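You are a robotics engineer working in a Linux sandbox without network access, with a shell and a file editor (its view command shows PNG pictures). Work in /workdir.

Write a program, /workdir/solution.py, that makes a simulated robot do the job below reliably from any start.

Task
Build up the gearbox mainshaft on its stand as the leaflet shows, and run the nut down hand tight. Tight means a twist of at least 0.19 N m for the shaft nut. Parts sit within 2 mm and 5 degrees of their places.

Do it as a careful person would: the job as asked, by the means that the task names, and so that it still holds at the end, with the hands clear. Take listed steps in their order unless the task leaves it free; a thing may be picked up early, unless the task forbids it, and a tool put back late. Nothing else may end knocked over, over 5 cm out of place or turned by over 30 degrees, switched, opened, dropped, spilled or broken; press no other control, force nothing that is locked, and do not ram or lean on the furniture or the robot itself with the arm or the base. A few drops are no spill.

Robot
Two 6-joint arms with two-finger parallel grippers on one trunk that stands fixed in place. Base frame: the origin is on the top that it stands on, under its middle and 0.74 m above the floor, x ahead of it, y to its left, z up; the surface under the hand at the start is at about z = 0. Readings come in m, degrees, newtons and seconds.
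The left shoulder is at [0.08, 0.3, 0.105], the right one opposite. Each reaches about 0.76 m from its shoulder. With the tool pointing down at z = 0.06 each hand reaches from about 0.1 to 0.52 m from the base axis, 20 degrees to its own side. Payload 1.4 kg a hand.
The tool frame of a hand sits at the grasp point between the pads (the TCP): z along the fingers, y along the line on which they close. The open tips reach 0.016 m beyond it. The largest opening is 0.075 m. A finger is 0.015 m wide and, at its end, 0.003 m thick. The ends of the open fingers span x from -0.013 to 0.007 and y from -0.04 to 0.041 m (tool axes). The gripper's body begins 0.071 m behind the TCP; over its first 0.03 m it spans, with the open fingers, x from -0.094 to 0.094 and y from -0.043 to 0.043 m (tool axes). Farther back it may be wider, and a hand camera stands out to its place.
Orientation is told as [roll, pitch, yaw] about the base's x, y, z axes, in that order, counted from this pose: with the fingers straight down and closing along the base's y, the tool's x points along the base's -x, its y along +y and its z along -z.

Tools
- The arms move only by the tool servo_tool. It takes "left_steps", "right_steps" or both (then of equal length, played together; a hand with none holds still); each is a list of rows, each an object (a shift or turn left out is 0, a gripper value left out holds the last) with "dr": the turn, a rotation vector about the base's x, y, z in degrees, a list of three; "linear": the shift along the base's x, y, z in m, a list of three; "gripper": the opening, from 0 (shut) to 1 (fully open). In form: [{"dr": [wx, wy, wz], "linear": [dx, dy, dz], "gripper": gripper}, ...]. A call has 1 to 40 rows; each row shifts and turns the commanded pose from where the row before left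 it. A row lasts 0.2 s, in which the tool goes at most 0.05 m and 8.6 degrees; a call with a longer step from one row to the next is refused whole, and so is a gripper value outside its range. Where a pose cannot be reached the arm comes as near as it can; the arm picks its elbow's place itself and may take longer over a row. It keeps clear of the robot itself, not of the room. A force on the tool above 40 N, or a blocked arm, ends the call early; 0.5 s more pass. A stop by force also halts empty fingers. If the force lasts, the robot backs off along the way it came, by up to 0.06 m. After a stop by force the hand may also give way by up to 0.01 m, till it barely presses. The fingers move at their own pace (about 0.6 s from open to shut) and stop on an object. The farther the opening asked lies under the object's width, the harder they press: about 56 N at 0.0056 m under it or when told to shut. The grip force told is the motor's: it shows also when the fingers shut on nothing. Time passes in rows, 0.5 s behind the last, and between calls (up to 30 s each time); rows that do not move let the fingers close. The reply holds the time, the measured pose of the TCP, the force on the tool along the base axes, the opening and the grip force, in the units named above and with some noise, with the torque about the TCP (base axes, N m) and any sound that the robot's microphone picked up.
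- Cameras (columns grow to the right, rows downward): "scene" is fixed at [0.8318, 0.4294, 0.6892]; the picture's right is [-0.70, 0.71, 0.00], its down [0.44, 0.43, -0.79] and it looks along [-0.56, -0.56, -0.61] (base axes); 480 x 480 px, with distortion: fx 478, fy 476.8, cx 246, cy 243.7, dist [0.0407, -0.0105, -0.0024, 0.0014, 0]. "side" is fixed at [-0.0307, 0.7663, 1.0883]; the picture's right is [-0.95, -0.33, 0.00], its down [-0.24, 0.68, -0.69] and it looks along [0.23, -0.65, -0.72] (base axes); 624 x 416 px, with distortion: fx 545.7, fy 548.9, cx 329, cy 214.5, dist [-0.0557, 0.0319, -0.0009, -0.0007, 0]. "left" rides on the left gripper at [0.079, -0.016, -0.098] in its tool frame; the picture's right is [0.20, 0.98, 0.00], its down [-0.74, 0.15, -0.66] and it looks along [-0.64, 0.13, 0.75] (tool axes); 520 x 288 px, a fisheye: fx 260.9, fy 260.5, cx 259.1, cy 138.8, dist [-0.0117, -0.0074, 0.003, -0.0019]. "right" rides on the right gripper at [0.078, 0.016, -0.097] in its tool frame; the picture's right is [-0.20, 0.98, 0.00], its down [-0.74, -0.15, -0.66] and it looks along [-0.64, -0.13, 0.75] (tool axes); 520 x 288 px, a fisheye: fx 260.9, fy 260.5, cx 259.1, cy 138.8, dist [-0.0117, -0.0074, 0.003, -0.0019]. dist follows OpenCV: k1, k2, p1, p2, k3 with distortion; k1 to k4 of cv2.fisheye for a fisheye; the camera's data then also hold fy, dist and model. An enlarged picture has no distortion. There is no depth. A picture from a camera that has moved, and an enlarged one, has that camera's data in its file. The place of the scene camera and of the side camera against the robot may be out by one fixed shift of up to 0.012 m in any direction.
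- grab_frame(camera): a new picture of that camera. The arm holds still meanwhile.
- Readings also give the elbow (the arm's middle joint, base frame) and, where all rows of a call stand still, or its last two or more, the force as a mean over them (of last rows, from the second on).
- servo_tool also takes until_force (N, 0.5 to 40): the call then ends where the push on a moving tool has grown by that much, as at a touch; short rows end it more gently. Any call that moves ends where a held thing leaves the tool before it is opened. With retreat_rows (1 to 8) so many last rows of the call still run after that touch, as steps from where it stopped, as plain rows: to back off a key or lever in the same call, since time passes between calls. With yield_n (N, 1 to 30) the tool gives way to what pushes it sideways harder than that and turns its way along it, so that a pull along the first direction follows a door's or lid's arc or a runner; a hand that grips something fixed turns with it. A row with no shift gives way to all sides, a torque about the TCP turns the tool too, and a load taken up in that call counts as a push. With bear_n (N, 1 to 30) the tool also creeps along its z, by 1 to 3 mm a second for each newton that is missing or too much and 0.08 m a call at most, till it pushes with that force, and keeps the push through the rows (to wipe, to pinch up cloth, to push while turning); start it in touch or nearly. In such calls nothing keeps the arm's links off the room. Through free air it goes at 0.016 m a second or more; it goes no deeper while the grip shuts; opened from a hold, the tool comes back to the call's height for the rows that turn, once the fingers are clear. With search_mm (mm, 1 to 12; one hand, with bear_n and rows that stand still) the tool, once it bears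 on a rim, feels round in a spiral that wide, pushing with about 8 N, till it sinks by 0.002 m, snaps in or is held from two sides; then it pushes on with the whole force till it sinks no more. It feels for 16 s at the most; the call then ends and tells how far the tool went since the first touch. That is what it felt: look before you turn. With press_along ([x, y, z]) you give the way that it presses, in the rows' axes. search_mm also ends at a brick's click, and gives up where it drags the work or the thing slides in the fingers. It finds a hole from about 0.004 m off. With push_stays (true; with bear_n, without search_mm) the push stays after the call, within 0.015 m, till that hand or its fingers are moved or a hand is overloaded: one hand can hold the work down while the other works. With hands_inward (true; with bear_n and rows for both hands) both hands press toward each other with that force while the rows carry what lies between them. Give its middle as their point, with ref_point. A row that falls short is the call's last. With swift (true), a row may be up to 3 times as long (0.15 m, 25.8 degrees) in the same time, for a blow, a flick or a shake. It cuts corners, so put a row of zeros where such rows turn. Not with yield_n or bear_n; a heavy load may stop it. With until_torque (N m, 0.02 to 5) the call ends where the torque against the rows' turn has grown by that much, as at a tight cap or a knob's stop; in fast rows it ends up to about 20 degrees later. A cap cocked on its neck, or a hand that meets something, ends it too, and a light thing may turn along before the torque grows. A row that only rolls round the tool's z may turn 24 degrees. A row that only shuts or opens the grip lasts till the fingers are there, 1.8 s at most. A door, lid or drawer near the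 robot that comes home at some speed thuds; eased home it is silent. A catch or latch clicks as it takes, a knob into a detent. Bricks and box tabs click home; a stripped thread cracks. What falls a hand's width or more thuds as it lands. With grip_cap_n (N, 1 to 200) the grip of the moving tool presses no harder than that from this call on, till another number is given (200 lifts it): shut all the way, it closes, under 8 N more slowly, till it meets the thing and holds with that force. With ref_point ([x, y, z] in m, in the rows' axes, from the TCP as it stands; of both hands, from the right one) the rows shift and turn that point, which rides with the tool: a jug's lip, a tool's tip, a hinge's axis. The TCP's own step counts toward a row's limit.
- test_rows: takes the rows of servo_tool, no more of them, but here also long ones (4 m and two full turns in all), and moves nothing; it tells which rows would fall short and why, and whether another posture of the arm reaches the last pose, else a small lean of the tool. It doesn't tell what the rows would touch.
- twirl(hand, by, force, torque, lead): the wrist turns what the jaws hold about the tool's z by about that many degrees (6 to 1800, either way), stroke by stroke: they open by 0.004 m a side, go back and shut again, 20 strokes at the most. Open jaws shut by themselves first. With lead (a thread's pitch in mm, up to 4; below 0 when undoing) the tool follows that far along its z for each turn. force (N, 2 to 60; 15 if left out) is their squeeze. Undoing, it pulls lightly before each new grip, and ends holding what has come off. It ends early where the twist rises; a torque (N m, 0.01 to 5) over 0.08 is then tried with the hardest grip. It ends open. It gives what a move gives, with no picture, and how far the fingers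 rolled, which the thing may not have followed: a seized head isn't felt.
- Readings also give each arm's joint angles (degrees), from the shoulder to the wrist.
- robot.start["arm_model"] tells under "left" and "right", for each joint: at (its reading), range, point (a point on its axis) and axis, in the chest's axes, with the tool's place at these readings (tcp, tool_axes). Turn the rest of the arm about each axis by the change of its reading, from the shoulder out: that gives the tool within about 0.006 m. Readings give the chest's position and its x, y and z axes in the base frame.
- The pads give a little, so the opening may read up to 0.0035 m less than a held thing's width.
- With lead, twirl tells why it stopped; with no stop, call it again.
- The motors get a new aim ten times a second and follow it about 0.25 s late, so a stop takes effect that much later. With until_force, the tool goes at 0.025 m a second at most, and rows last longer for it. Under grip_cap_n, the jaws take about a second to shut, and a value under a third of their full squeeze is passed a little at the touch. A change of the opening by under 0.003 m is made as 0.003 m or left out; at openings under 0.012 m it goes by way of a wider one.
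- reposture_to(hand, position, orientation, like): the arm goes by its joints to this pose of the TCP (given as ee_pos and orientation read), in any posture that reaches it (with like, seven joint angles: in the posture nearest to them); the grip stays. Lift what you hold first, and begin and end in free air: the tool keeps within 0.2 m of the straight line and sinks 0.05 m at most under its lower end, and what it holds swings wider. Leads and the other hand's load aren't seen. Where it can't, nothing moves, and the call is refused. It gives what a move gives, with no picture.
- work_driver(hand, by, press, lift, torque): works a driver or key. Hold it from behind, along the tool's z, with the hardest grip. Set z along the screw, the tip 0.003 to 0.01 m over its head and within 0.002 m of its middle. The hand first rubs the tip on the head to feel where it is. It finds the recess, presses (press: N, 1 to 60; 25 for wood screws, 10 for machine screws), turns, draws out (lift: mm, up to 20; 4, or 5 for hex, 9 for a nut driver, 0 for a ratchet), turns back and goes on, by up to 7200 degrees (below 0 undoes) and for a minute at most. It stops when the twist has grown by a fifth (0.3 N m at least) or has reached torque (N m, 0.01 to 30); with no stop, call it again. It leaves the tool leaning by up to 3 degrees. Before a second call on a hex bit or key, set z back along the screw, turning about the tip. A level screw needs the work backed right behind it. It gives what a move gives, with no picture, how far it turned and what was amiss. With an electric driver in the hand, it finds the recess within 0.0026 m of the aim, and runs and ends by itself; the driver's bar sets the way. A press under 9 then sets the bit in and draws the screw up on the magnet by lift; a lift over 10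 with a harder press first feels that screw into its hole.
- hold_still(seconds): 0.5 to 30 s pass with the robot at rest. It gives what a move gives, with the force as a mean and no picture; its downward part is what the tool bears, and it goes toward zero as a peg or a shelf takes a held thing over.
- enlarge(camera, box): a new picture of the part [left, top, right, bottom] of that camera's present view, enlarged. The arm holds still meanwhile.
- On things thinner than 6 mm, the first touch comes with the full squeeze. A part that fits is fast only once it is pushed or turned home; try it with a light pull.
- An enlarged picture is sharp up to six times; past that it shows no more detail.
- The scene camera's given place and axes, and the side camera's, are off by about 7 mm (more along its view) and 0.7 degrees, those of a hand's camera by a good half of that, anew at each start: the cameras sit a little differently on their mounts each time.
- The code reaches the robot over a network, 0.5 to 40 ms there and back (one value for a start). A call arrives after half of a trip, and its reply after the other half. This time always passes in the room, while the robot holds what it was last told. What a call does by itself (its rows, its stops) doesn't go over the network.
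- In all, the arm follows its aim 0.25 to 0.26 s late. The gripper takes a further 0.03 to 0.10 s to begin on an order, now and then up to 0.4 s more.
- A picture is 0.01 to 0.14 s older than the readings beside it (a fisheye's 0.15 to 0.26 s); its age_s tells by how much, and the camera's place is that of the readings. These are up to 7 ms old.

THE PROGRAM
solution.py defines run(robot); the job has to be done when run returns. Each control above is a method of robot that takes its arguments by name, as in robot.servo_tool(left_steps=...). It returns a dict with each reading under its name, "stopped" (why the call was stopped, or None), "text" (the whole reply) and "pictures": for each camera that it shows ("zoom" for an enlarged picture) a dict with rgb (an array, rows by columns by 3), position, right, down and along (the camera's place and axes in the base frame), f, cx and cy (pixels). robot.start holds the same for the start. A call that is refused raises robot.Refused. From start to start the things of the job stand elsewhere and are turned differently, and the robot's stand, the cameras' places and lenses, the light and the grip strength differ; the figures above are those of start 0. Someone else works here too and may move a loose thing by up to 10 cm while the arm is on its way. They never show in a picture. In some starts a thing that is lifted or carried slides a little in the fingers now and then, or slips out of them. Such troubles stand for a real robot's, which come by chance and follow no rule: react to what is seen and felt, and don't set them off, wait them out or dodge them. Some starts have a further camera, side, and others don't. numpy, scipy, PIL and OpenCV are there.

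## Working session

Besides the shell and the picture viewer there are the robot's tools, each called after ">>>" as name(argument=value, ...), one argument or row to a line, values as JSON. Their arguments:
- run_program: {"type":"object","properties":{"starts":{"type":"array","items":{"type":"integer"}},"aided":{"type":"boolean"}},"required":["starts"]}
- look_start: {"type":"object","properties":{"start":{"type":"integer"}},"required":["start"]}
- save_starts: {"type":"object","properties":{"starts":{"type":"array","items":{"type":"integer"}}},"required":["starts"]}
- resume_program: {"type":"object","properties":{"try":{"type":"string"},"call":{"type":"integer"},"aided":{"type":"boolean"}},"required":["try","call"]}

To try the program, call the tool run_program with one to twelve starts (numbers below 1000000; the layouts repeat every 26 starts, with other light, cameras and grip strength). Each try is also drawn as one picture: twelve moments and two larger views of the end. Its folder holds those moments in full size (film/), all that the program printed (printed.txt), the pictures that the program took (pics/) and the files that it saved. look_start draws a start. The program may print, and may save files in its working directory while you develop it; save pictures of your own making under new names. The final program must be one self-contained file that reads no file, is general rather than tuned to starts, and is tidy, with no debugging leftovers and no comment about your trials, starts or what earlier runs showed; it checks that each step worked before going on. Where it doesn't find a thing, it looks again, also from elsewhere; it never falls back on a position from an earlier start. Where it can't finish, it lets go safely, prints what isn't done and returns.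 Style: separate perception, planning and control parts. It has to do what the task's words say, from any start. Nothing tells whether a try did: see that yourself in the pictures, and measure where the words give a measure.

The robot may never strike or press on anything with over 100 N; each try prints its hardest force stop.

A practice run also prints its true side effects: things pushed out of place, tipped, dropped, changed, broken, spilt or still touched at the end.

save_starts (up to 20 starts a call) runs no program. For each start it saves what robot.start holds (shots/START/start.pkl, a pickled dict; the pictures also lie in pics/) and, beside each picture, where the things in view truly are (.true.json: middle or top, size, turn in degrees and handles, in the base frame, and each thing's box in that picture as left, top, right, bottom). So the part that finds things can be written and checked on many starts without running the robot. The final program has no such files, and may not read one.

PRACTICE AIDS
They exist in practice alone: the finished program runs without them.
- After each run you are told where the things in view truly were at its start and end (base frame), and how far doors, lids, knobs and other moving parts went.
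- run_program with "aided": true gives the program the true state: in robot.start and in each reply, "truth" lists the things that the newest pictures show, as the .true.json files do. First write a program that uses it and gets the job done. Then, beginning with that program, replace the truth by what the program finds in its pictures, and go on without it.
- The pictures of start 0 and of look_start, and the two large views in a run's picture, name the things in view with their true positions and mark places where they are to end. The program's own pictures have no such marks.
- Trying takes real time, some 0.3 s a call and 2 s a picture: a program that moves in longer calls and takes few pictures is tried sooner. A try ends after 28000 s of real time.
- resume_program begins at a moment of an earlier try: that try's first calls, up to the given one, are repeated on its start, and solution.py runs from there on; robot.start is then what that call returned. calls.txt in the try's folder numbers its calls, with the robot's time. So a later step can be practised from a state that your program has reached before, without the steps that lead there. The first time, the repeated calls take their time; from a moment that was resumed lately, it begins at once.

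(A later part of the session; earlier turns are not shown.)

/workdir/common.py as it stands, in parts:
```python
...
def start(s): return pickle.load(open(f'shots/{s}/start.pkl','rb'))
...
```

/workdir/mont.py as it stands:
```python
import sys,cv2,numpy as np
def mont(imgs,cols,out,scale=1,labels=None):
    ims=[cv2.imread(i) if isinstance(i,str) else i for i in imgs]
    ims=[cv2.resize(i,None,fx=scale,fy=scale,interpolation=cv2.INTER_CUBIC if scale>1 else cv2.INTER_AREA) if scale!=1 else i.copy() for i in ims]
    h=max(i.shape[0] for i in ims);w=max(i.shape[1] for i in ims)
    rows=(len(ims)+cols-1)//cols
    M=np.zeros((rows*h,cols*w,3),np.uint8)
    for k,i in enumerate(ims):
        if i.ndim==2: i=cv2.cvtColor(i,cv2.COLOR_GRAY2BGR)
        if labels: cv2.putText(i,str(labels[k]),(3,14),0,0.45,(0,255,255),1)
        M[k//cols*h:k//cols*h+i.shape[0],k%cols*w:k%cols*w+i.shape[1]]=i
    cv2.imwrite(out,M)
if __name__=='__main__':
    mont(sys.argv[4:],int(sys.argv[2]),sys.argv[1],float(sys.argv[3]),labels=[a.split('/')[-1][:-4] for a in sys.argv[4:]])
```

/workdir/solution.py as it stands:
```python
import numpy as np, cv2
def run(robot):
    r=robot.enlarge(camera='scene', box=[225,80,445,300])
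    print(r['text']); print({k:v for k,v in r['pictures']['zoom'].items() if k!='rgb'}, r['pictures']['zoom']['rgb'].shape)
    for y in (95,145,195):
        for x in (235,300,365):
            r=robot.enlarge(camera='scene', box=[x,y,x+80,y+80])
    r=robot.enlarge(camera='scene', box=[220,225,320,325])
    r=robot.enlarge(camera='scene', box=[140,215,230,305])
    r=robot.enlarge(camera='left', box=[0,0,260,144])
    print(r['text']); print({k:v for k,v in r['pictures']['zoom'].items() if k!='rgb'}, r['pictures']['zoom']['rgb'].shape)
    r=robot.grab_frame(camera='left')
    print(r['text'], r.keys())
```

```bash
cd /workdir; cat > explib.py <<'E'
import numpy as np, cv2, time, pickle
from scipy.spatial.transform import Rotation as Rot
np.set_printoptions(precision=4,suppress=True,linewidth=200)
DOWN=np.diag([-1.,1,-1])
def ori(o): return Rot.from_euler('xyz',o,degrees=True).as_matrix()@DOWN
def eul(R): return Rot.from_matrix(R@DOWN).as_euler('xyz',degrees=True)
def project(p,P):
    P=np.atleast_2d(np.asarray(P,float))
    R=np.array([p['right'],p['down'],p['along']],float)
    X=(P-np.asarray(p['position']))@R.T
    fy=p.get('fy',p['f'])
    m=p.get('model')
    if m=='fisheye':
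        r=np.hypot(X[:,0],X[:,1]); th=np.arctan2(r,X[:,2]); k=p['dist']
        td=th*(1+k[0]*th**2+k[1]*th**4+k[2]*th**6+k[3]*th**8)
        x=X[:,0]/np.maximum(r,1e-12)*td; y=X[:,1]/np.maximum(r,1e-12)*td
    else:
        x=X[:,0]/X[:,2]; y=X[:,1]/X[:,2]
        if m=='radial':
            k=p['dist']; r2=x*x+y*y; g=1+k[0]*r2+k[1]*r2**2+k[4]*r2**3
            x,y=x*g+2*k[2]*x*y+k[3]*(r2+2*x*x), y*g+k[2]*(r2+2*y*y)+2*k[3]*x*y
    return np.c_[p['f']*x+p['cx'],fy*y+p['cy']]
class X:
    def __init__(s,robot):
        s.r=robot; s.last=robot.start; s.cmd={h:s.pose(h) for h in('left','right')}; s.cams=dict(robot.start['pictures']); s.n=0; s.log=[]
    def pose(s,h): return np.array(s.last[h+'_ee_pos']),ori(s.last[h+'_orientation'])
    def show(s,h,tag=''):
        r=s.last; p,R=s.pose(h)
        print(tag,'t %.1f'%r['t'],h,'p',p,'o',r[h+'_orientation'],'err',(p-s.cmd[h][0])*1000,np.degrees(Rot.from_matrix(R@s.cmd[h][1].T).as_rotvec()).round(1),'F',r[h+'_contact_force'],'T',r[h+'_wrist_torque'],'w',r[h+'_width'],r[h+'_grasp_force'],r['stopped'] or '')
    def go(s,h,p,R,v=0.03,w=6,grip=None,rest=1,quiet=False,**kw):
        p=np.array(p,float); p0,R0=s.cmd[h]
        rv=np.degrees(Rot.from_matrix(R@R0.T).as_rotvec())
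        n=int(max(1,np.ceil(np.linalg.norm(p-p0)/v),np.ceil(np.linalg.norm(rv)/w)))
        rows=[{'linear':((p-p0)/n).tolist(),'dr':(rv/n).tolist()} for _ in range(n)]+[{'linear':[0,0,0]} for _ in range(rest)]
        if grip is not None:
            for r in rows: r['gripper']=grip
        for i in range(0,len(rows),40):
            s.last=s.r.servo_tool(**{h+'_steps':rows[i:i+40]},**kw)
        s.cmd[h]=(p,R)
        if not quiet: s.show(h)
        return s.last
    def grip(s,h,g,**kw):
        s.last=s.r.servo_tool(**{h+'_steps':[{'gripper':g}]},**kw); s.show(h,'grip')
    def grab(s,c):
        p=s.r.grab_frame(camera=c)['pictures'][c]; s.cams[c]=p; return p
    def zoom(s,c,P,half):
        u,v=project(s.cams[c],P)[0]
        H,W=s.cams[c]['rgb'].shape[:2]
        u=np.clip(u,half,W-half); v=np.clip(v,half,H-half)
        return s.r.enlarge(camera=c,box=[int(u-half),int(v-half),int(u-half)+2*half,int(v-half)+2*half])['pictures']['zoom']
def frame(h,p,lean,spin=0):
    b=np.array([0.06,0.3 if h=='left' else -0.3])
    az=np.degrees(np.arctan2(p[1]-b[1],p[0]-b[0]))
    return ori([0,-lean,az+spin])
E
cat > e1.py <<'E'
def run(robot):
    x=X(robot); h='right'
    t0=time.time()
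    for i in range(3):
        x.go(h,*x.cmd[h],rest=2)
    print(x.last['text'], x.last.keys(), list(x.last['pictures']))
    p=np.array([0.36,-0.29,0.2]); x.go(h,p,ori([0,-30,0]))
    for i in range(2): x.go(h,*x.cmd[h],rest=2)
    for d in ([1,0,0],[1,0,0],[1,0,0],[1,0,0],[-1,0,0],[-1,0,0],[-1,0,0],[-1,0,0],[0,1,0],[0,1,0],[0,1,0],[0,1,0],[0,-1,0],[0,-1,0],[0,-1,0],[0,-1,0],[0,0,1],[0,0,1],[0,0,1],[0,0,1],[0,0,-1],[0,0,-1],[0,0,-1],[0,0,-1]):
        x.go(h,x.cmd[h][0]+np.array(d)*0.002,x.cmd[h][1])
    print('real',time.time()-t0); t0=time.time()
    S=np.array([0.298,0.001,0])
    u=S[:2]-[0.06,-0.3]; u=np.r_[u/np.linalg.norm(u),0]
    x.go(h,S-u*0.08+[0,0,0.22],frame(h,S,30))
    x.grab('right'); x.grab('scene'); x.grab('side')
    x.zoom('right',S+[0,0,0.15],70)
    x.zoom('scene',x.cmd[h][0]+[0,0,0.05],60)
    x.zoom('side',x.cmd[h][0]+[0,0,0.05],60)
    x.go(h,S-u*0.08+[0,0,0.14],frame(h,S,40))
    x.grab('right')
    x.zoom('right',S+[0,0,0.1],130)
    x.zoom('right',S+[0,0,0.16],45)
    x.zoom('right',S+[0,0,0.1],45)
    x.zoom('right',S+[0,0,0.05],45)
    print('real',time.time()-t0)
    h='left'
    x.go(h,[0.35,0.3,0.15],ori([0,0,0]))
    for c in('scene','side'): x.zoom(c,x.cmd[h][0]+[0,0,0.06],60)
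    x.go(h,[0.35,0.3,0.15],ori([0,0,60]))
    for c in('scene','side'): x.zoom(c,x.cmd[h][0]+[0,0,0.06],60)
    x.go(h,[0.35,0.3,0.15],ori([0,0,-45]))
    for c in('scene','side'): x.zoom(c,x.cmd[h][0]+[0,0,0.06],60)
E
cat explib.py e1.py > solution.py
```

```text
(no output)
```

>>> run_program(
  starts=[1],
)

```text
start 1: the program ran to its end; ended at 43 s after 52 calls; force stops 0; side effects: none; picture: runs/004_start1/film.png
truly, at the start (base frame, m): thrust washer middle [0.244, 0.272, 0.019], turned -114.0 degrees; large needle bearing middle [0.097, -0.115, 0.014], turned -39.0 degrees; large gear middle [0.13, -0.001, 0.014], turned 38.0 degrees; synchro ring middle [0.209, 0.195, 0.02], turned -114.0 degrees; synchro hub middle [0.354, -0.161, 0.008], turned 88.0 degrees; selector sleeve middle [0.382, 0.086, 0.012], turned 53.0 degrees; synchro ring middle [0.174, 0.118, 0.02], turned -114.0 degrees; small needle bearing middle [0.274, -0.137, 0.013], turned -97.0 degrees; small gear middle [0.277, -0.275, 0.013], turned -65.0 degrees; spacer middle [0.466, -0.265, 0.006], turned -123.0 degrees; ball bearing middle [0.164, -0.206, 0.007], turned 2.0 degrees; shaft nut middle [0.34, 0.256, 0.008], turned -38.0 degrees; parts board middle [0.209, 0.195, 0.008], turned -114.0 degrees; leaflet middle [0.552, 0.095, 0.133], turned -88.0 degrees
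truly, at the end (base frame, m): thrust washer middle [0.244, 0.272, 0.019], turned -114.0 degrees; large needle bearing middle [0.097, -0.115, 0.014], turned -39.0 degrees; large gear middle [0.13, -0.001, 0.014], turned 38.0 degrees; synchro ring middle [0.209, 0.195, 0.02], turned -114.0 degrees; synchro hub middle [0.354, -0.161, 0.008], turned 88.0 degrees; selector sleeve middle [0.382, 0.086, 0.012], turned 53.0 degrees; synchro ring middle [0.174, 0.118, 0.02], turned -114.0 degrees; small needle bearing middle [0.274, -0.137, 0.013], turned -97.0 degrees; small gear middle [0.277, -0.275, 0.013], turned -65.0 degrees; spacer middle [0.466, -0.265, 0.006], turned -123.0 degrees; ball bearing middle [0.164, -0.206, 0.007], turned 2.0 degrees; shaft nut middle [0.34, 0.256, 0.008], turned -38.0 degrees; parts board middle [0.209, 0.195, 0.008], turned -114.0 degrees; leaflet middle [0.552, 0.095, 0.133], turned -88.0 degrees
33  0.1978] o [0.8, -29.0, 0.0] err [-0.7  2.7 -2.2] [0.7 1.  0.4] F [1.5, 1.0, 1.9] T [0.02, 0.03, 0.01] w 0.0749 0.0 
 t 21.8 right p [ 0.3592 -0.2839  0.198 ] o [0.8, -29.0, -0.1] err [-0.8  4.1 -2. ] [0.7 1.  0.3] F [2.4, 1.2, 0.5] T [0.01, 0.04, -0.02] w 0.0749 0.2 
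 t 22.7 right p [ 0.3594 -0.2874  0.1978] o [0.7, -29.0, -0.4] err [-0.6  2.6 -2.2] [ 0.6  1.  -0.1] F [1.0, 1.0, 2.1] T [0.0, 0.03, -0.02] w 0.0749 0.1 
 t 23.6 right p [ 0.3594 -0.2874  0.1978] o [0.7, -29.0, -0.4] err [-0.6  2.6 -4.2] [ 0.6  1.  -0.1] F [1.7, 0.8, 0.5] T [0.02, 0.01, -0.01] w 0.0749 0.2 
 t 24.6 right p [ 0.3593 -0.2875  0.1979] o [0.7, -29.0, -0.4] err [-0.7  2.5 -6.1] [ 0.6  1.  -0.1] F [0.0, 0.0, -1.3] T [0.06, -0.01, -0.03] w 0.0749 0.0 
 t 25.5 right p [ 0.3594 -0.2874  0.1981] o [0.7, -29.0, -0.4] err [-0.6  2.6 -7.9] [ 0.6  1.  -0.1] F [-1.1, 0.5, -1.7] T [0.05, -0.03, -0.02] w 0.0749 0.0 
 t 26.4 right p [ 0.3609 -0.2876  0.2018] o [0.7, -29.6, -0.4] err [ 0.9  2.4 -6.2] [ 0.6  0.4 -0.1] F [-2.0, 0.8, -2.1] T [-0.01, -0.06, -0.02] w 0.0749 0.0 
 t 27.4 right p [ 0.361  -0.2877  0.2018] o [0.7, -29.6, -0.4] err [ 1.   2.3 -4.2] [ 0.6  0.4 -0.1] F [-0.3, 0.6, -1.3] T [0.06, -0.02, 0.01] w 0.0749 0.2 
 t 28.3 right p [ 0.361  -0.2878  0.2018] o [0.7, -29.7, -0.4] err [ 1.   2.2 -2.2] [ 0.6  0.3 -0.1] F [0.6, 0.7, 0.9] T [0.0, 0.03, -0.02] w 0.0749 0.0 
 t 29.3 right p [ 0.3611 -0.2878  0.2017] o [0.7, -29.6, -0.4] err [ 1.1  2.2 -0.3] [ 0.6  0.4 -0.1] F [1.4, 0.8, 2.5] T [0.02, 0.02, -0.03] w 0.0749 0.1 
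 t 30.2 right p [ 0.3611 -0.2875  0.2016] o [0.7, -29.6, -0.4] err [1.1 2.5 1.6] [ 0.6  0.4 -0.1] F [2.6, 0.5, 2.3] T [-0.03, 0.02, -0.02] w 0.0749 0.0 
real 13.21642541885376
 t 32.8 right p [ 0.2449 -0.0611  0.2186] o [0.9, -30.4, 51.3] err [-3.4812  0.6532 -1.4   ] [0.8 0.4 0.1] F [-1.6, -2.9, -2.8] T [0.06, 0.01, 0.02] w 0.0749 0.2 
 t 34.4 right p [ 0.2448 -0.0606  0.1369] o [1.4, -37.7, 50.9] err [-3.5812  1.1532 -3.1   ] [-1.1  2.3  0.1] F [1.5, 1.9, 1.7] T [-0.03, 0.08, -0.01] w 0.0749 0.0 
real 8.583944320678711
 t 36.0 left p [0.3598 0.2945 0.1493] o [-0.8, -0.8, 0.2] err [ 9.8 -5.5 -0.7] [-0.8 -0.8  0.2] F [2.0, 0.1, 1.2] T [-0.05, -0.09, 0.06] w 0.0749 0.1 
 t 38.8 left p [0.3526 0.2965 0.1474] o [0.2, 1.0, 58.4] err [ 2.6 -3.5 -2.6] [-0.8  0.7 -1.6] F [4.1, 0.5, 2.1] T [-0.03, 0.01, -0.02] w 0.0749 0.2 
 t 43.2 left p [0.3533 0.2992 0.1458] o [-0.9, 0.1, -43.6] err [ 3.3 -0.8 -4.2] [-0.6  0.7  1.4] F [4.0, 0.1, 1.8] T [-0.03, 0.02, 0.03] w 0.0749 0.1
```

```bash
cd /workdir; head -48 runs/004_start1/printed.txt | cut -c1-220; ls runs/004_start1/pics/*.png; python3 mont.py v/a.png 3 1 runs/004_start1/pics/0{01,04,07,08,09,10,11}_*.png;  python3 mont.py v/b.png 4 0.9 runs/004_start1/pics/0{05,06,12,13,14,15,16,17}_*.png
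```

```text
 t 1.1 right p [ 0.3997 -0.2922  0.1234] o [1.3, 0.3, -0.3] err [0.1 0.4 0. ] [ 0.1 -0.1 -0. ] F [0.1, -0.2, 0.0] T [-0.02, 0.01, 0.01] w 0.0749 0.0 
 t 2.3 right p [ 0.3997 -0.2922  0.1234] o [1.3, 0.3, -0.3] err [0.1 0.4 0. ] [ 0.1 -0.1 -0. ] F [0.5, -0.8, 0.1] T [-0.01, -0.01, 0.01] w 0.0749 0.1 
 t 3.4 right p [ 0.3997 -0.2922  0.1234] o [1.3, 0.3, -0.3] err [0.1 0.4 0. ] [ 0.1 -0.1 -0. ] F [0.4, 0.6, -0.9] T [-0.03, 0.0, 0.01] w 0.0749 0.0 
t: 3.4
left_ee_pos: [0.3998, 0.2924, 0.116]
left_orientation: [-1.0, -0.2, 0.2]
left_contact_force: [-0.3, -0.4, 0.5]
left_mean force: [-0.21, -0.09, -0.12]
left_wrist_torque: [0.01, -0.03, 0.02]
left_width: 0.0749
left_grasp_force: 0.1
left_joint angles: [0.6, 24.9, 0.0, 76.2, 78.7, 89.0, 0.9]
left_elbow: [0.191, 0.2981, 0.345]
right_ee_pos: [0.3997, -0.2922, 0.1234]
right_orientation: [1.3, 0.3, -0.3]
right_contact_force: [0.4, 0.6, -0.9]
right_mean force: [-0.01, -0.24, -0.13]
right_wrist_torque: [-0.03, 0.0, 0.01]
right_width: 0.0749
right_grasp_force: 0.0
right_joint angles: [0.6, 25.5, 0.0, 73.8, 81.1, 88.7, 0.9]
right_elbow: [0.1941, -0.2992, 0.343]
right joints allow a turn about the tool's z of: [120.0, -120.0]
chest position: [-0.0001, 0.0001, 0.1051]
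chest axes: [[1.0, 0.0, 0.0], [0.0, 1.0, 0.0], [0.0, 0.0, 1.0]] dict_keys(['stopped', 'text', 't', 'left_ee_pos', 'left_orientation', 'left_contact_force', 'left_mean force', 'left_wrist_torque', 'left_width', 'left_gras
 t 5.4 right p [ 0.3584 -0.2888  0.1984] o [0.6, -28.7, 0.6] err [-1.6  1.2 -1.6] [0.5 1.3 0.9] F [2.1, 0.0, 1.9] T [0.02, 0.08, 0.07] w 0.0749 0.1 
 t 6.5 right p [ 0.3588 -0.2889  0.1979] o [0.6, -28.8, 0.5] err [-1.2  1.1 -2.1] [0.5 1.2 0.8] F [2.3, -0.8, 2.8] T [-0.01, 0.05, 0.08] w 0.0749 0.0 
 t 7.7 right p [ 0.3587 -0.2889  0.1978] o [0.6, -28.8, 0.5] err [-1.3  1.1 -2.2] [0.5 1.2 0.8] F [2.9, -0.6, 2.1] T [0.02, 0.11, 0.08] w 0.0749 0.0 
 t 8.6 right p [ 0.3589 -0.289   0.1978] o [0.6, -28.8, 0.5] err [-3.1  1.  -2.2] [0.5 1.2 0.8] F [1.7, 0.1, 1.2] T [0.03, 0.05, 0.1] w 0.0749 0.0 
 t 9.5 right p [ 0.3591 -0.2886  0.1979] o [0.7, -28.8, 0.4] err [-4.9  1.4 -2.1] [0.6 1.2 0.7] F [0.2, -0.2, 0.7] T [0.02, 0.1, 0.04] w 0.0749 0.0 
 t 10.5 right p [ 0.3594 -0.2885  0.1978] o [0.7, -28.9, 0.4] err [-6.6  1.5 -2.2] [0.6 1.1 0.7] F [-0.9, -0.8, -0.4] T [0.02, 0.06, 0.03] w 0.0749 0.0 
 t 11.4 right p [ 0.3596 -0.2885  0.1979] o [0.7, -28.9, 0.4] err [-8.4  1.5 -2.1] [0.6 1.1 0.7] F [-2.7, -0.2, -2.2] T [0.01, 0.03, 0.06] w 0.0749 0.0 
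 t 12.3 right p [ 0.3596 -0.2884  0.198 ] o [0.7, -28.9, 0.4] err [-6.4  1.6 -2. ] [0.6 1.1 0.7] F [-1.5, -1.8, -2.0] T [0.04, 0.09, 0.02] w 0.0749 0.1 
 t 13.3 right p [ 0.3596 -0.2883  0.198 ] o [0.7, -28.9, 0.3] err [-4.4  1.7 -2. ] [0.6 1.1 0.6] F [-0.9, -0.5, -0.4] T [0.01, 0.08, 0.06] w 0.0749 0.1 
 t 14.2 right p [ 0.3596 -0.2884  0.1979] o [0.7, -29.0, 0.3] err [-2.4  1.6 -2.1] [0.6 1.  0.6] F [1.5, -0.3, 1.8] T [0.0, 0.06, 0.07] w 0.0749 0.1 
 t 15.2 right p [ 0.3594 -0.2885  0.1979] o [0.7, -29.0, 0.3] err [-0.6  1.5 -2.1] [0.6 1.  0.6] F [0.5, -0.3, 2.3] T [0.01, 0.04, 0.04] w 0.0749 0.0 
 t 16.1 right p [ 0.3594 -0.2869  0.1979] o [0.9, -29.0, 0.2] err [-0.6  1.1 -2.1] [0.8 1.  0.6] F [1.0, -1.2, 0.6] T [0.02, 0.03, 0.05] w 0.0749 0.1 
 t 17.1 right p [ 0.3593 -0.285   0.198 ] o [0.9, -29.0, 0.2] err [-0.7  1.  -2. ] [0.8 1.  0.6] F [1.8, -1.2, 1.5] T [0.03, 0.05, 0.07] w 0.0749 0.2 
 t 18.0 right p [ 0.3591 -0.2824  0.1981] o [0.8, -29.0, 0.3] err [-0.9  1.6 -1.9] [0.7 1.  0.7] F [1.8, -1.6, 1.6] T [0.03, 0.07, 0.08] w 0.0749 0.0 
 t 18.9 right p [ 0.3593 -0.2818  0.1979] o [0.8, -29.0, 0.2] err [-0.7  0.2 -2.1] [0.7 1.  0.6] F [0.0, -0.8, 1.0] T [0.09, 0.05, 0.04] w 0.0749 0.1 
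 t 19.9 right p [ 0.3592 -0.2819  0.1978] o [0.8, -29.0, 0.2] err [-0.8  2.1 -2.2] [0.7 1.  0.6] F [1.3, -0.3, 0.9] T [-0.01, 0.06, 0.06] w 0.0749 0.0 
 t 20.8 right p [ 0.3593 -0.2833  0.1978] o [0.8, -29.0, 0.0] err [-0.7  2.7 -2.2] [0.7 1.  0.4] F [1.5, 1.0, 1.9] T [0.02, 0.03, 0.01] w 0.0749 0.0 
 t 21.8 right p [ 0.3592 -0.2839  0.198 ] o [0.8, -29.0, -0.1] err [-0.8  4.1 -2. ] [0.7 1.  0.3] F [2.4, 1.2, 0.5] T [0.01, 0.04, -0.02] w 0.0749 0.2 
 t 22.7 right p [ 0.3594 -0.2874  0.1978] o [0.7, -29.0, -0.4] err [-0.6  2.6 -2.2] [ 0.6  1.  -0.1] F [1.0, 1.0, 2.1] T [0.0, 0.03, -0.02] w 0.0749 0.1 
 t 23.6 right p [ 0.3594 -0.2874  0.1978] o [0.7, -29.0, -0.4] err [-0.6  2.6 -4.2] [ 0.6  1.  -0.1] F [1.7, 0.8, 0.5] T [0.02, 0.01, -0.01] w 0.0749 0.2 
 t 24.6 right p [ 0.3593 -0.2875  0.1979] o [0.7, -29.0, -0.4] err [-0.7  2.5 -6.1] [ 0.6  1.  -0.1] F [0.0, 0.0, -1.3] T [0.06, -0.01, -0.03] w 0.0749 0.0 
 t 25.5 right p [ 0.3594 -0.2874  0.1981] o [0.7, -29.0, -0.4] err [-0.6  2.6 -7.9] [ 0.6  1.  -0.1] F [-1.1, 0.5, -1.7] T [0.05, -0.03, -0.02] w 0.0749 0.0 
 t 26.4 right p [ 0.3609 -0.2876  0.2018] o [0.7, -29.6, -0.4] err [ 0.9  2.4 -6.2] [ 0.6  0.4 -0.1] F [-2.0, 0.8, -2.1] T [-0.01, -0.06, -0.02] w 0.0749 0.0 
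runs/004_start1/pics/000_left.png
runs/004_start1/pics/000_right.png
runs/004_start1/pics/000_scene.png
runs/004_start1/pics/000_side.png
runs/004_start1/pics/038_right.png
runs/004_start1/pics/039_scene.png
runs/004_start1/pics/040_side.png
runs/004_start1/pics/041_zoom.png
runs/004_start1/pics/042_zoom.png
runs/004_start1/pics/043_zoom.png
runs/004_start1/pics/045_right.png
runs/004_start1/pics/046_zoom.png
runs/004_start1/pics/047_zoom.png
runs/004_start1/pics/048_zoom.png
runs/004_start1/pics/049_zoom.png
runs/004_start1/pics/051_zoom.png
runs/004_start1/pics/052_zoom.png
runs/004_start1/pics/055_zoom.png
runs/004_start1/pics/056_zoom.png
runs/004_start1/pics/058_zoom.png
runs/004_start1/pics/059_zoom.png[ WARN:0@0.006] global loadsave.cpp:275 findDecoder imread_('runs/004_start1/pics/001_*.png'): can't open/read file: check file path/integrity
[ WARN:0@0.006] global loadsave.cpp:275 findDecoder imread_('runs/004_start1/pics/004_*.png'): can't open/read file: check file path/integrity
[ WARN:0@0.006] global loadsave.cpp:275 findDecoder imread_('runs/004_start1/pics/007_*.png'): can't open/read file: check file path/integrity
[ WARN:0@0.006] global loadsave.cpp:275 findDecoder imread_('runs/004_start1/pics/008_*.png'): can't open/read file: check file path/integrity
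[ WARN:0@0.006] global loadsave.cpp:275 findDecoder imread_('runs/004_start1/pics/009_*.png'): can't open/read file: check file path/integrity
[ WARN:0@0.006] global loadsave.cpp:275 findDecoder imread_('runs/004_start1/pics/010_*.png'): can't open/read file: check file path/integrity
[ WARN:0@0.006] global loadsave.cpp:275 findDecoder imread_('runs/004_start1/pics/011_*.png'): can't open/read file: check file path/integrity
Traceback (most recent call last):
  File "/workdir/mont.py", line 14, in <module>
    mont(sys.argv[4:],int(sys.argv[2]),sys.argv[1],float(sys.argv[3]),labels=[a.split('/')[-1][:-4] for a in sys.argv[4:]])
    ~~~~^^^^^^^^^^^^^^^^^^^^^^^^^^^^^^^^^^^^^^^^^^^^^^^^^^^^^^^^^^^^^^^^^^^^^^^^^^^^^^^^^^^^^^^^^^^^^^^^^^^^^^^^^^^^^^^^^^^
  File "/workdir/mont.py", line 4, in mont
    ims=[cv2.resize(i,None,fx=scale,fy=scale,interpolation=cv2.INTER_CUBIC if scale>1 else cv2.INTER_AREA) if scale!=1 else i.copy() for i in ims]
                                                                                                                            ^^^^^^
AttributeError: 'NoneType' object has no attribute 'copy'
[ WARN:0@0.005] global loadsave.cpp:275 findDecoder imread_('runs/004_start1/pics/005_*.png'): can't open/read file: check file path/integrity
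[ WARN:0@0.005] global loadsave.cpp:275 findDecoder imread_('runs/004_start1/pics/006_*.png'): can't open/read file: check file path/integrity
[ WARN:0@0.005] global loadsave.cpp:275 findDecoder imread_('runs/004_start1/pics/012_*.png'): can't open/read file: check file path/integrity
[ WARN:0@0.005] global loadsave.cpp:275 findDecoder imread_('runs/004_start1/pics/013_*.png'): can't open/read file: check file path/integrity
[ WARN:0@0.005] global loadsave.cpp:275 findDecoder imread_('runs/004_start1/pics/014_*.png'): can't open/read file: check file path/integrity
[ WARN:0@0.005] global loadsave.cpp:275 findDecoder imread_('runs/004_start1/pics/015_*.png'): can't open/read file: check file path/integrity
[ WARN:0@0.005] global loadsave.cpp:275 findDecoder imread_('runs/004_start1/pics/016_*.png'): can't open/read file: check file path/integrity
[ WARN:0@0.005] global loadsave.cpp:275 findDecoder imread_('runs/004_start1/pics/017_*.png'): can't open/read file: check file path/integrity
Traceback (most recent call last):
  File "/workdir/mont.py", line 14, in <module>
    mont(sys.argv[4:],int(sys.argv[2]),sys.argv[1],float(sys.argv[3]),labels=[a.split('/')[-1][:-4] for a in sys.argv[4:]])
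    ~~~~^^^^^^^^^^^^^^^^^^^^^^^^^^^^^^^^^^^^^^^^^^^^^^^^^^^^^^^^^^^^^^^^^^^^^^^^^^^^^^^^^^^^^^^^^^^^^^^^^^^^^^^^^^^^^^^^^^^
  File "/workdir/mont.py", line 4, in mont
    ims=[cv2.resize(i,None,fx=scale,fy=scale,interpolation=cv2.INTER_CUBIC if scale>1 else cv2.INTER_AREA) if scale!=1 else i.copy() for i in ims]
         ~~~~~~~~~~^^^^^^^^^^^^^^^^^^^^^^^^^^^^^^^^^^^^^^^^^^^^^^^^^^^^^^^^^^^^^^^^^^^^^^^^^^^^^^^^^^^^^^^
cv2.error: OpenCV(4.12.0) /io/opencv/modules/imgproc/src/resize.cpp:4208: error: (-215:Assertion failed) !ssize.empty() in function 'resize'
```

View /workdir/v/a.png

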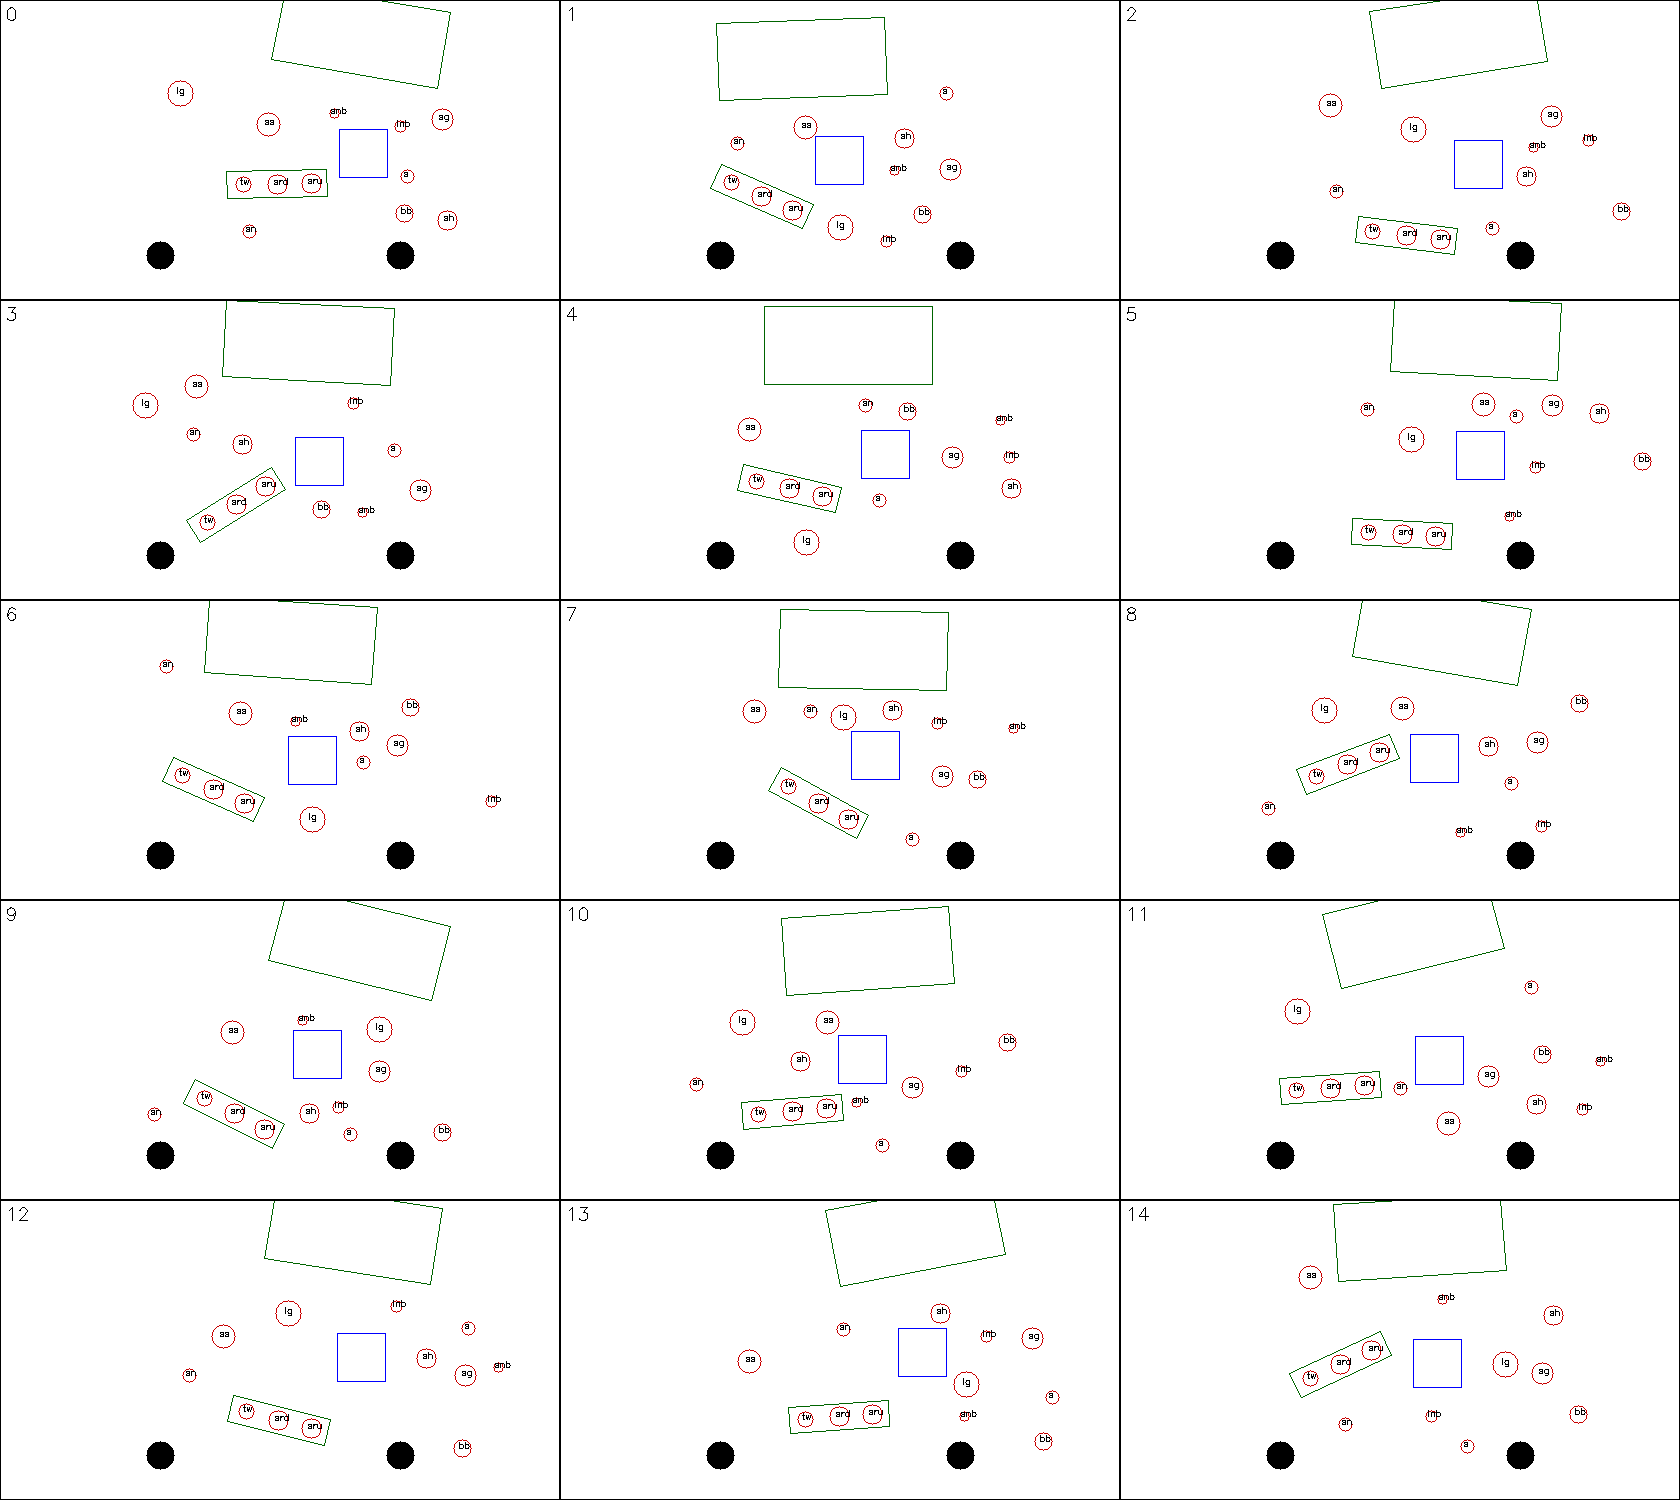

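View /workdir/v/b.png

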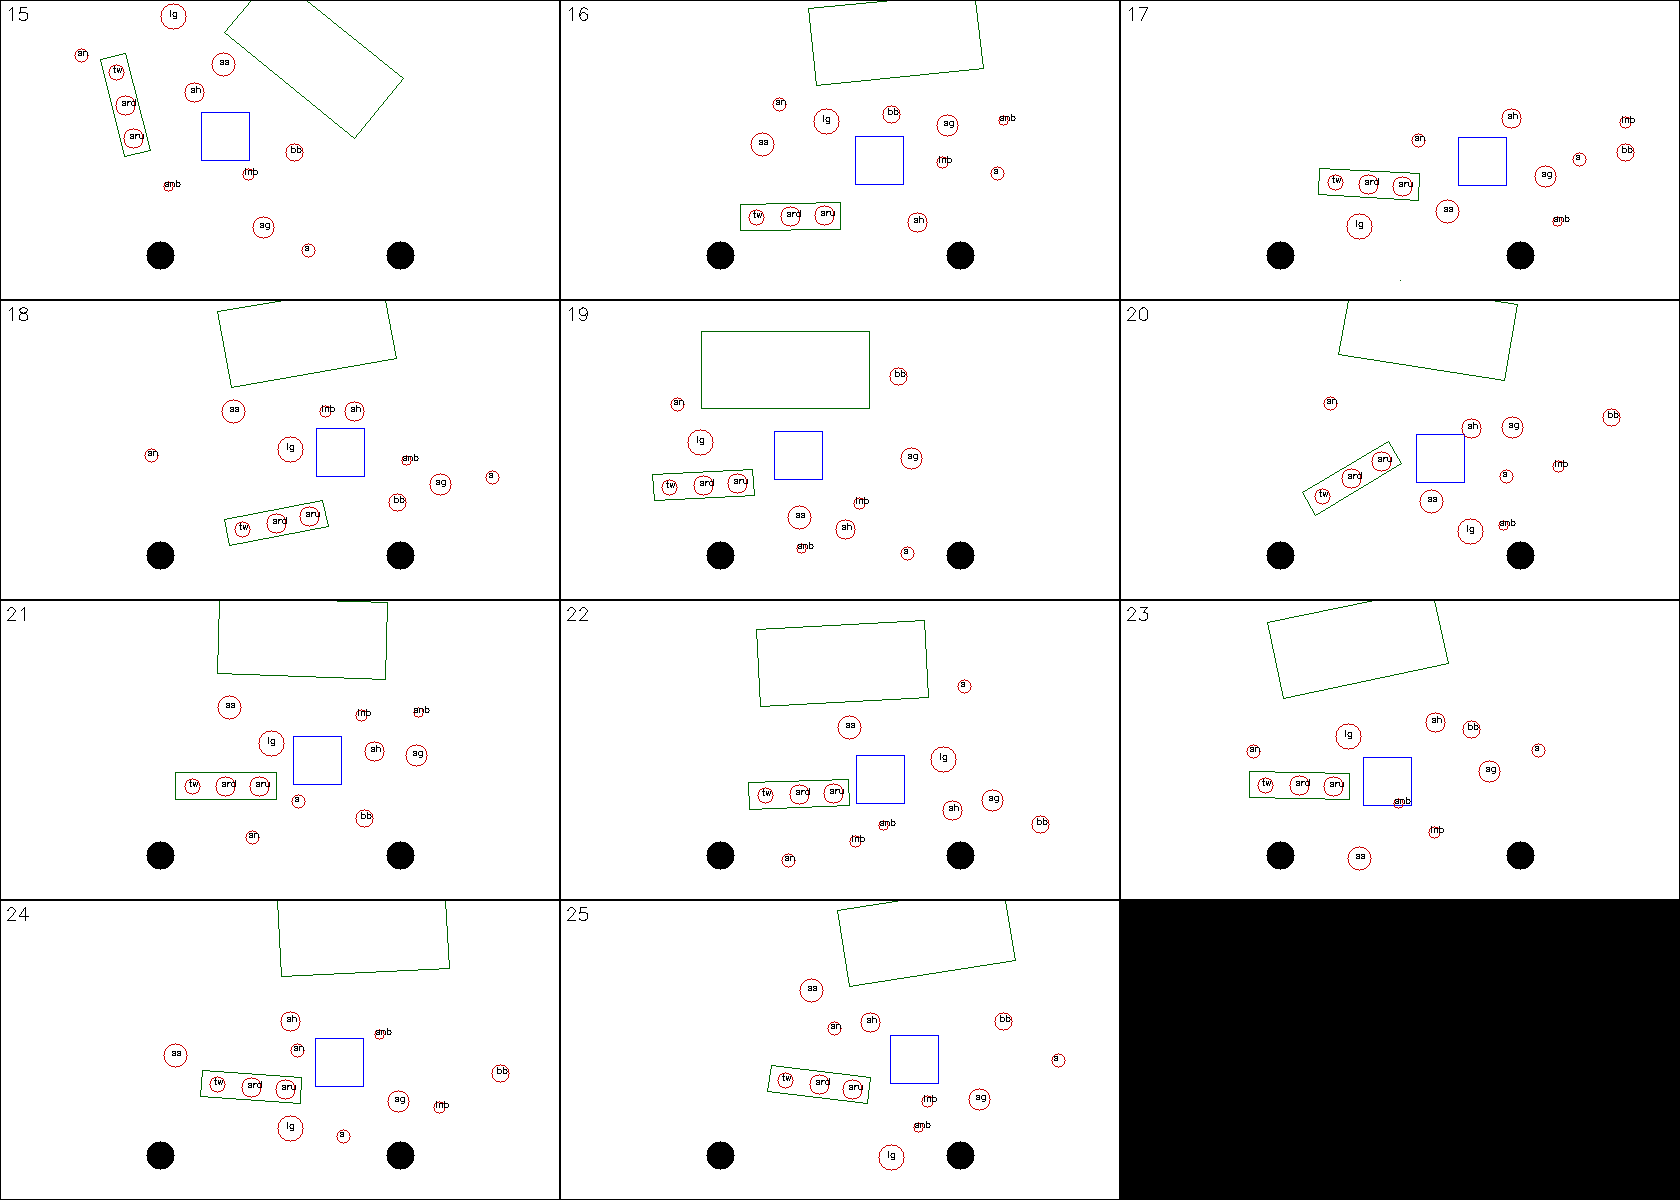

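```bash
cd /workdir; rm v/*.png; python3 mont.py v/a.png 3 1 runs/004_start1/pics/0{41,46,47,48,49,45}_*.png;  python3 mont.py v/b.png 4 0.7 runs/004_start1/pics/0{42,43,51,52,55,56,58,59}_*.png
```

```text
(no output)
```

View /workdir/v/a.png

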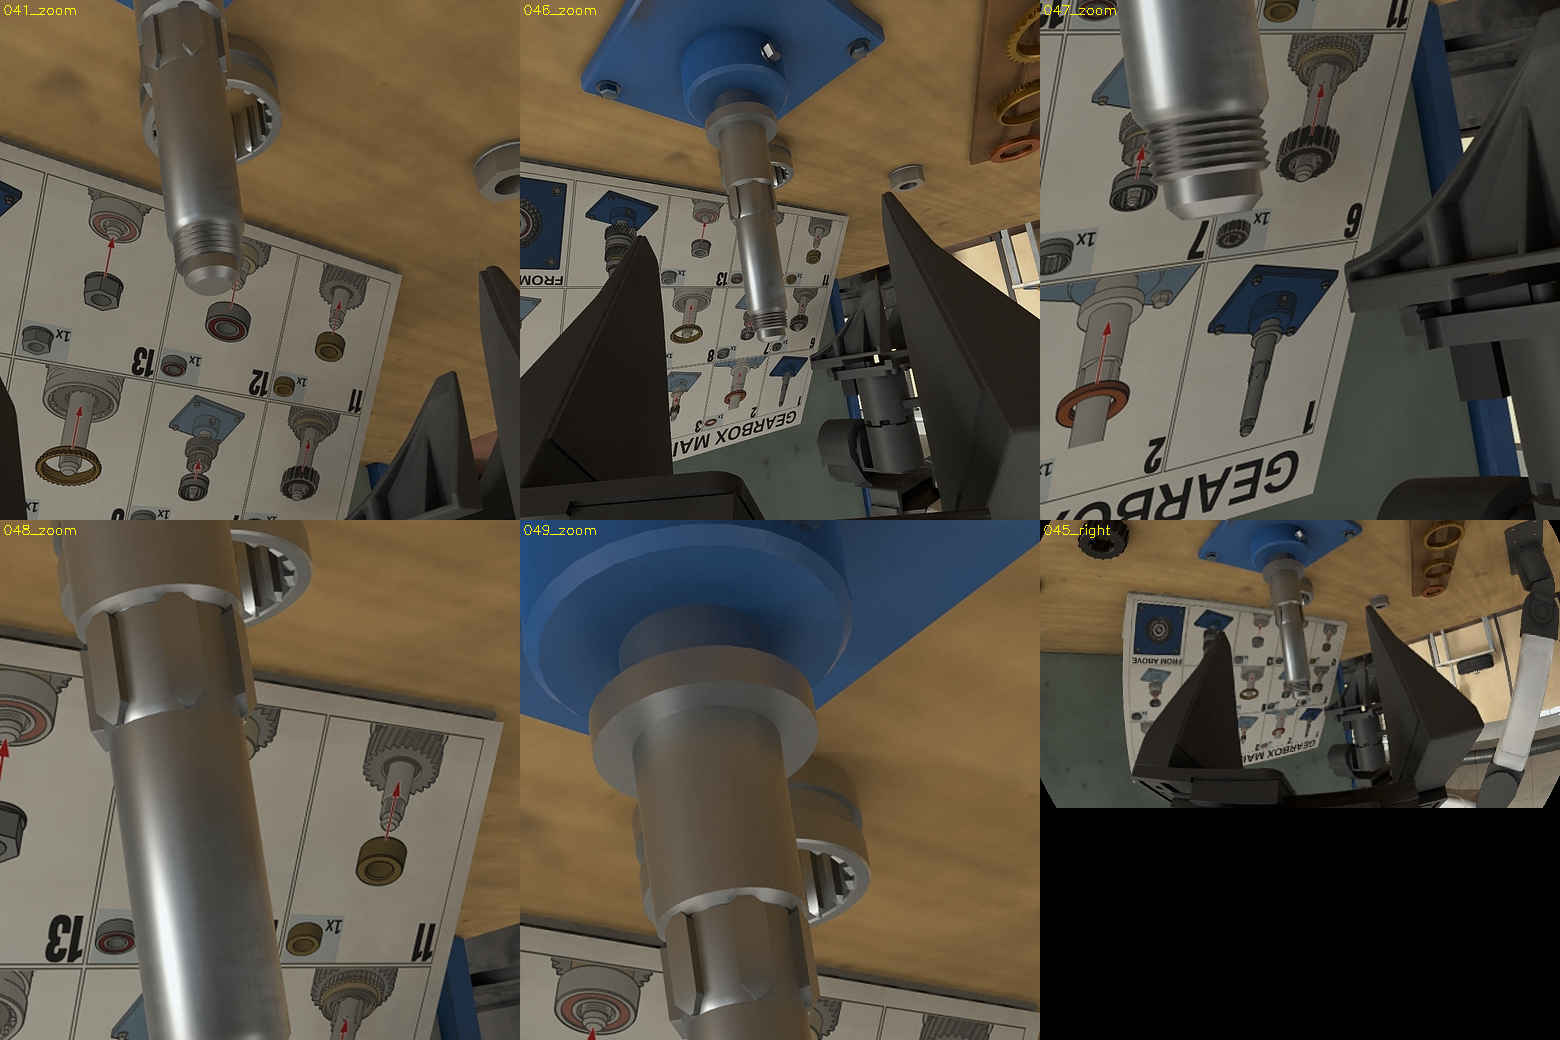

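View /workdir/v/b.png

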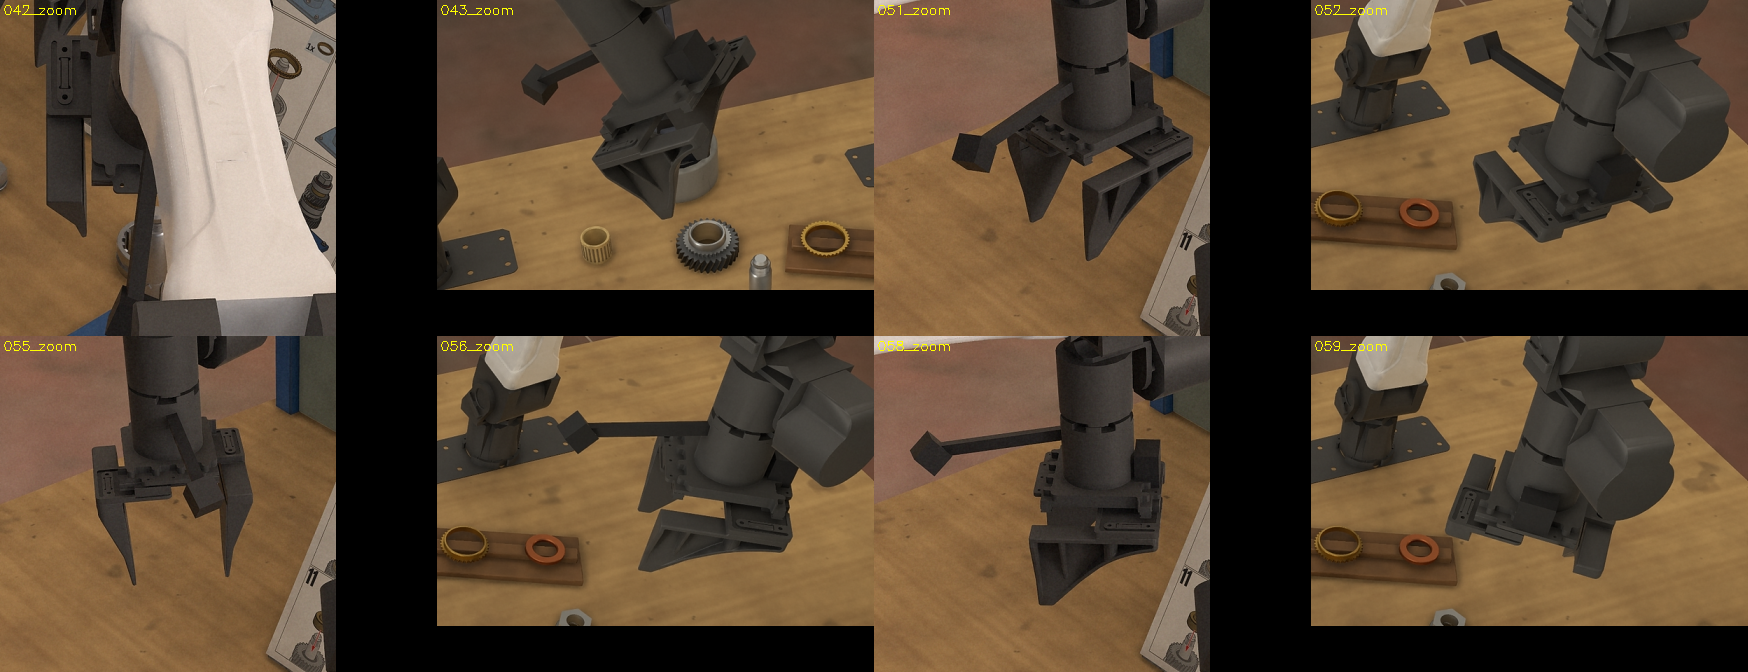

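```bash
cd /workdir; cat > e2.py <<'E'
def run(robot):
    x=X(robot)
    T=robot.start['truth']; print(type(T), str(T)[:300])
    things=T['things'] if isinstance(T,dict) else T
    out=[]
    for h in('right','left'):
        for t in things:
            c=np.array(t['centre'])
            if t['name'] in('leaflet','parts board'): continue
            if (c[1]>0.05)!=(h=='left'): continue
            b=np.array([0.06,0.3 if h=='left' else -0.3,0]); u=c-b; u[2]=0; u/=np.linalg.norm(u)
            p0,R0=x.cmd[h]
            x.go(h,[p0[0],p0[1],0.2],frame(h,p0,25),quiet=True)
            x.go(h,c*[1,1,0]+[0,0,0.2],frame(h,c,25),quiet=True)
            for lean,back,up in((0,-0.03,0.07),(30,0.0,0.03)):
                if t['name'] in('selector sleeve',) and lean==30: lean=20
                x.go(h,c-u*back+[0,0,up+t['size'][2]/2],frame(h,c,lean),rest=3)
                f=x.grab(h)
                d=np.linalg.norm(c-f['position'])
                z=x.zoom(h,c,int(max(44,261*(t['size'][0]/2+0.016)/d)))
                out.append((t,h,{k:v for k,v in x.last.items() if k!='pictures'},f,z))
        p0,R0=x.cmd[h]
        x.go(h,[p0[0],p0[1],0.2],frame(h,p0,25),quiet=True)
        x.go(h,[0.3,0.35 if h=='left' else -0.35,0.2],ori([0,-25,0]),quiet=True)
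    pickle.dump(out,open('parts.pkl','wb'))
E
cat explib.py e2.py > solution.py
```

```text
(no output)
```

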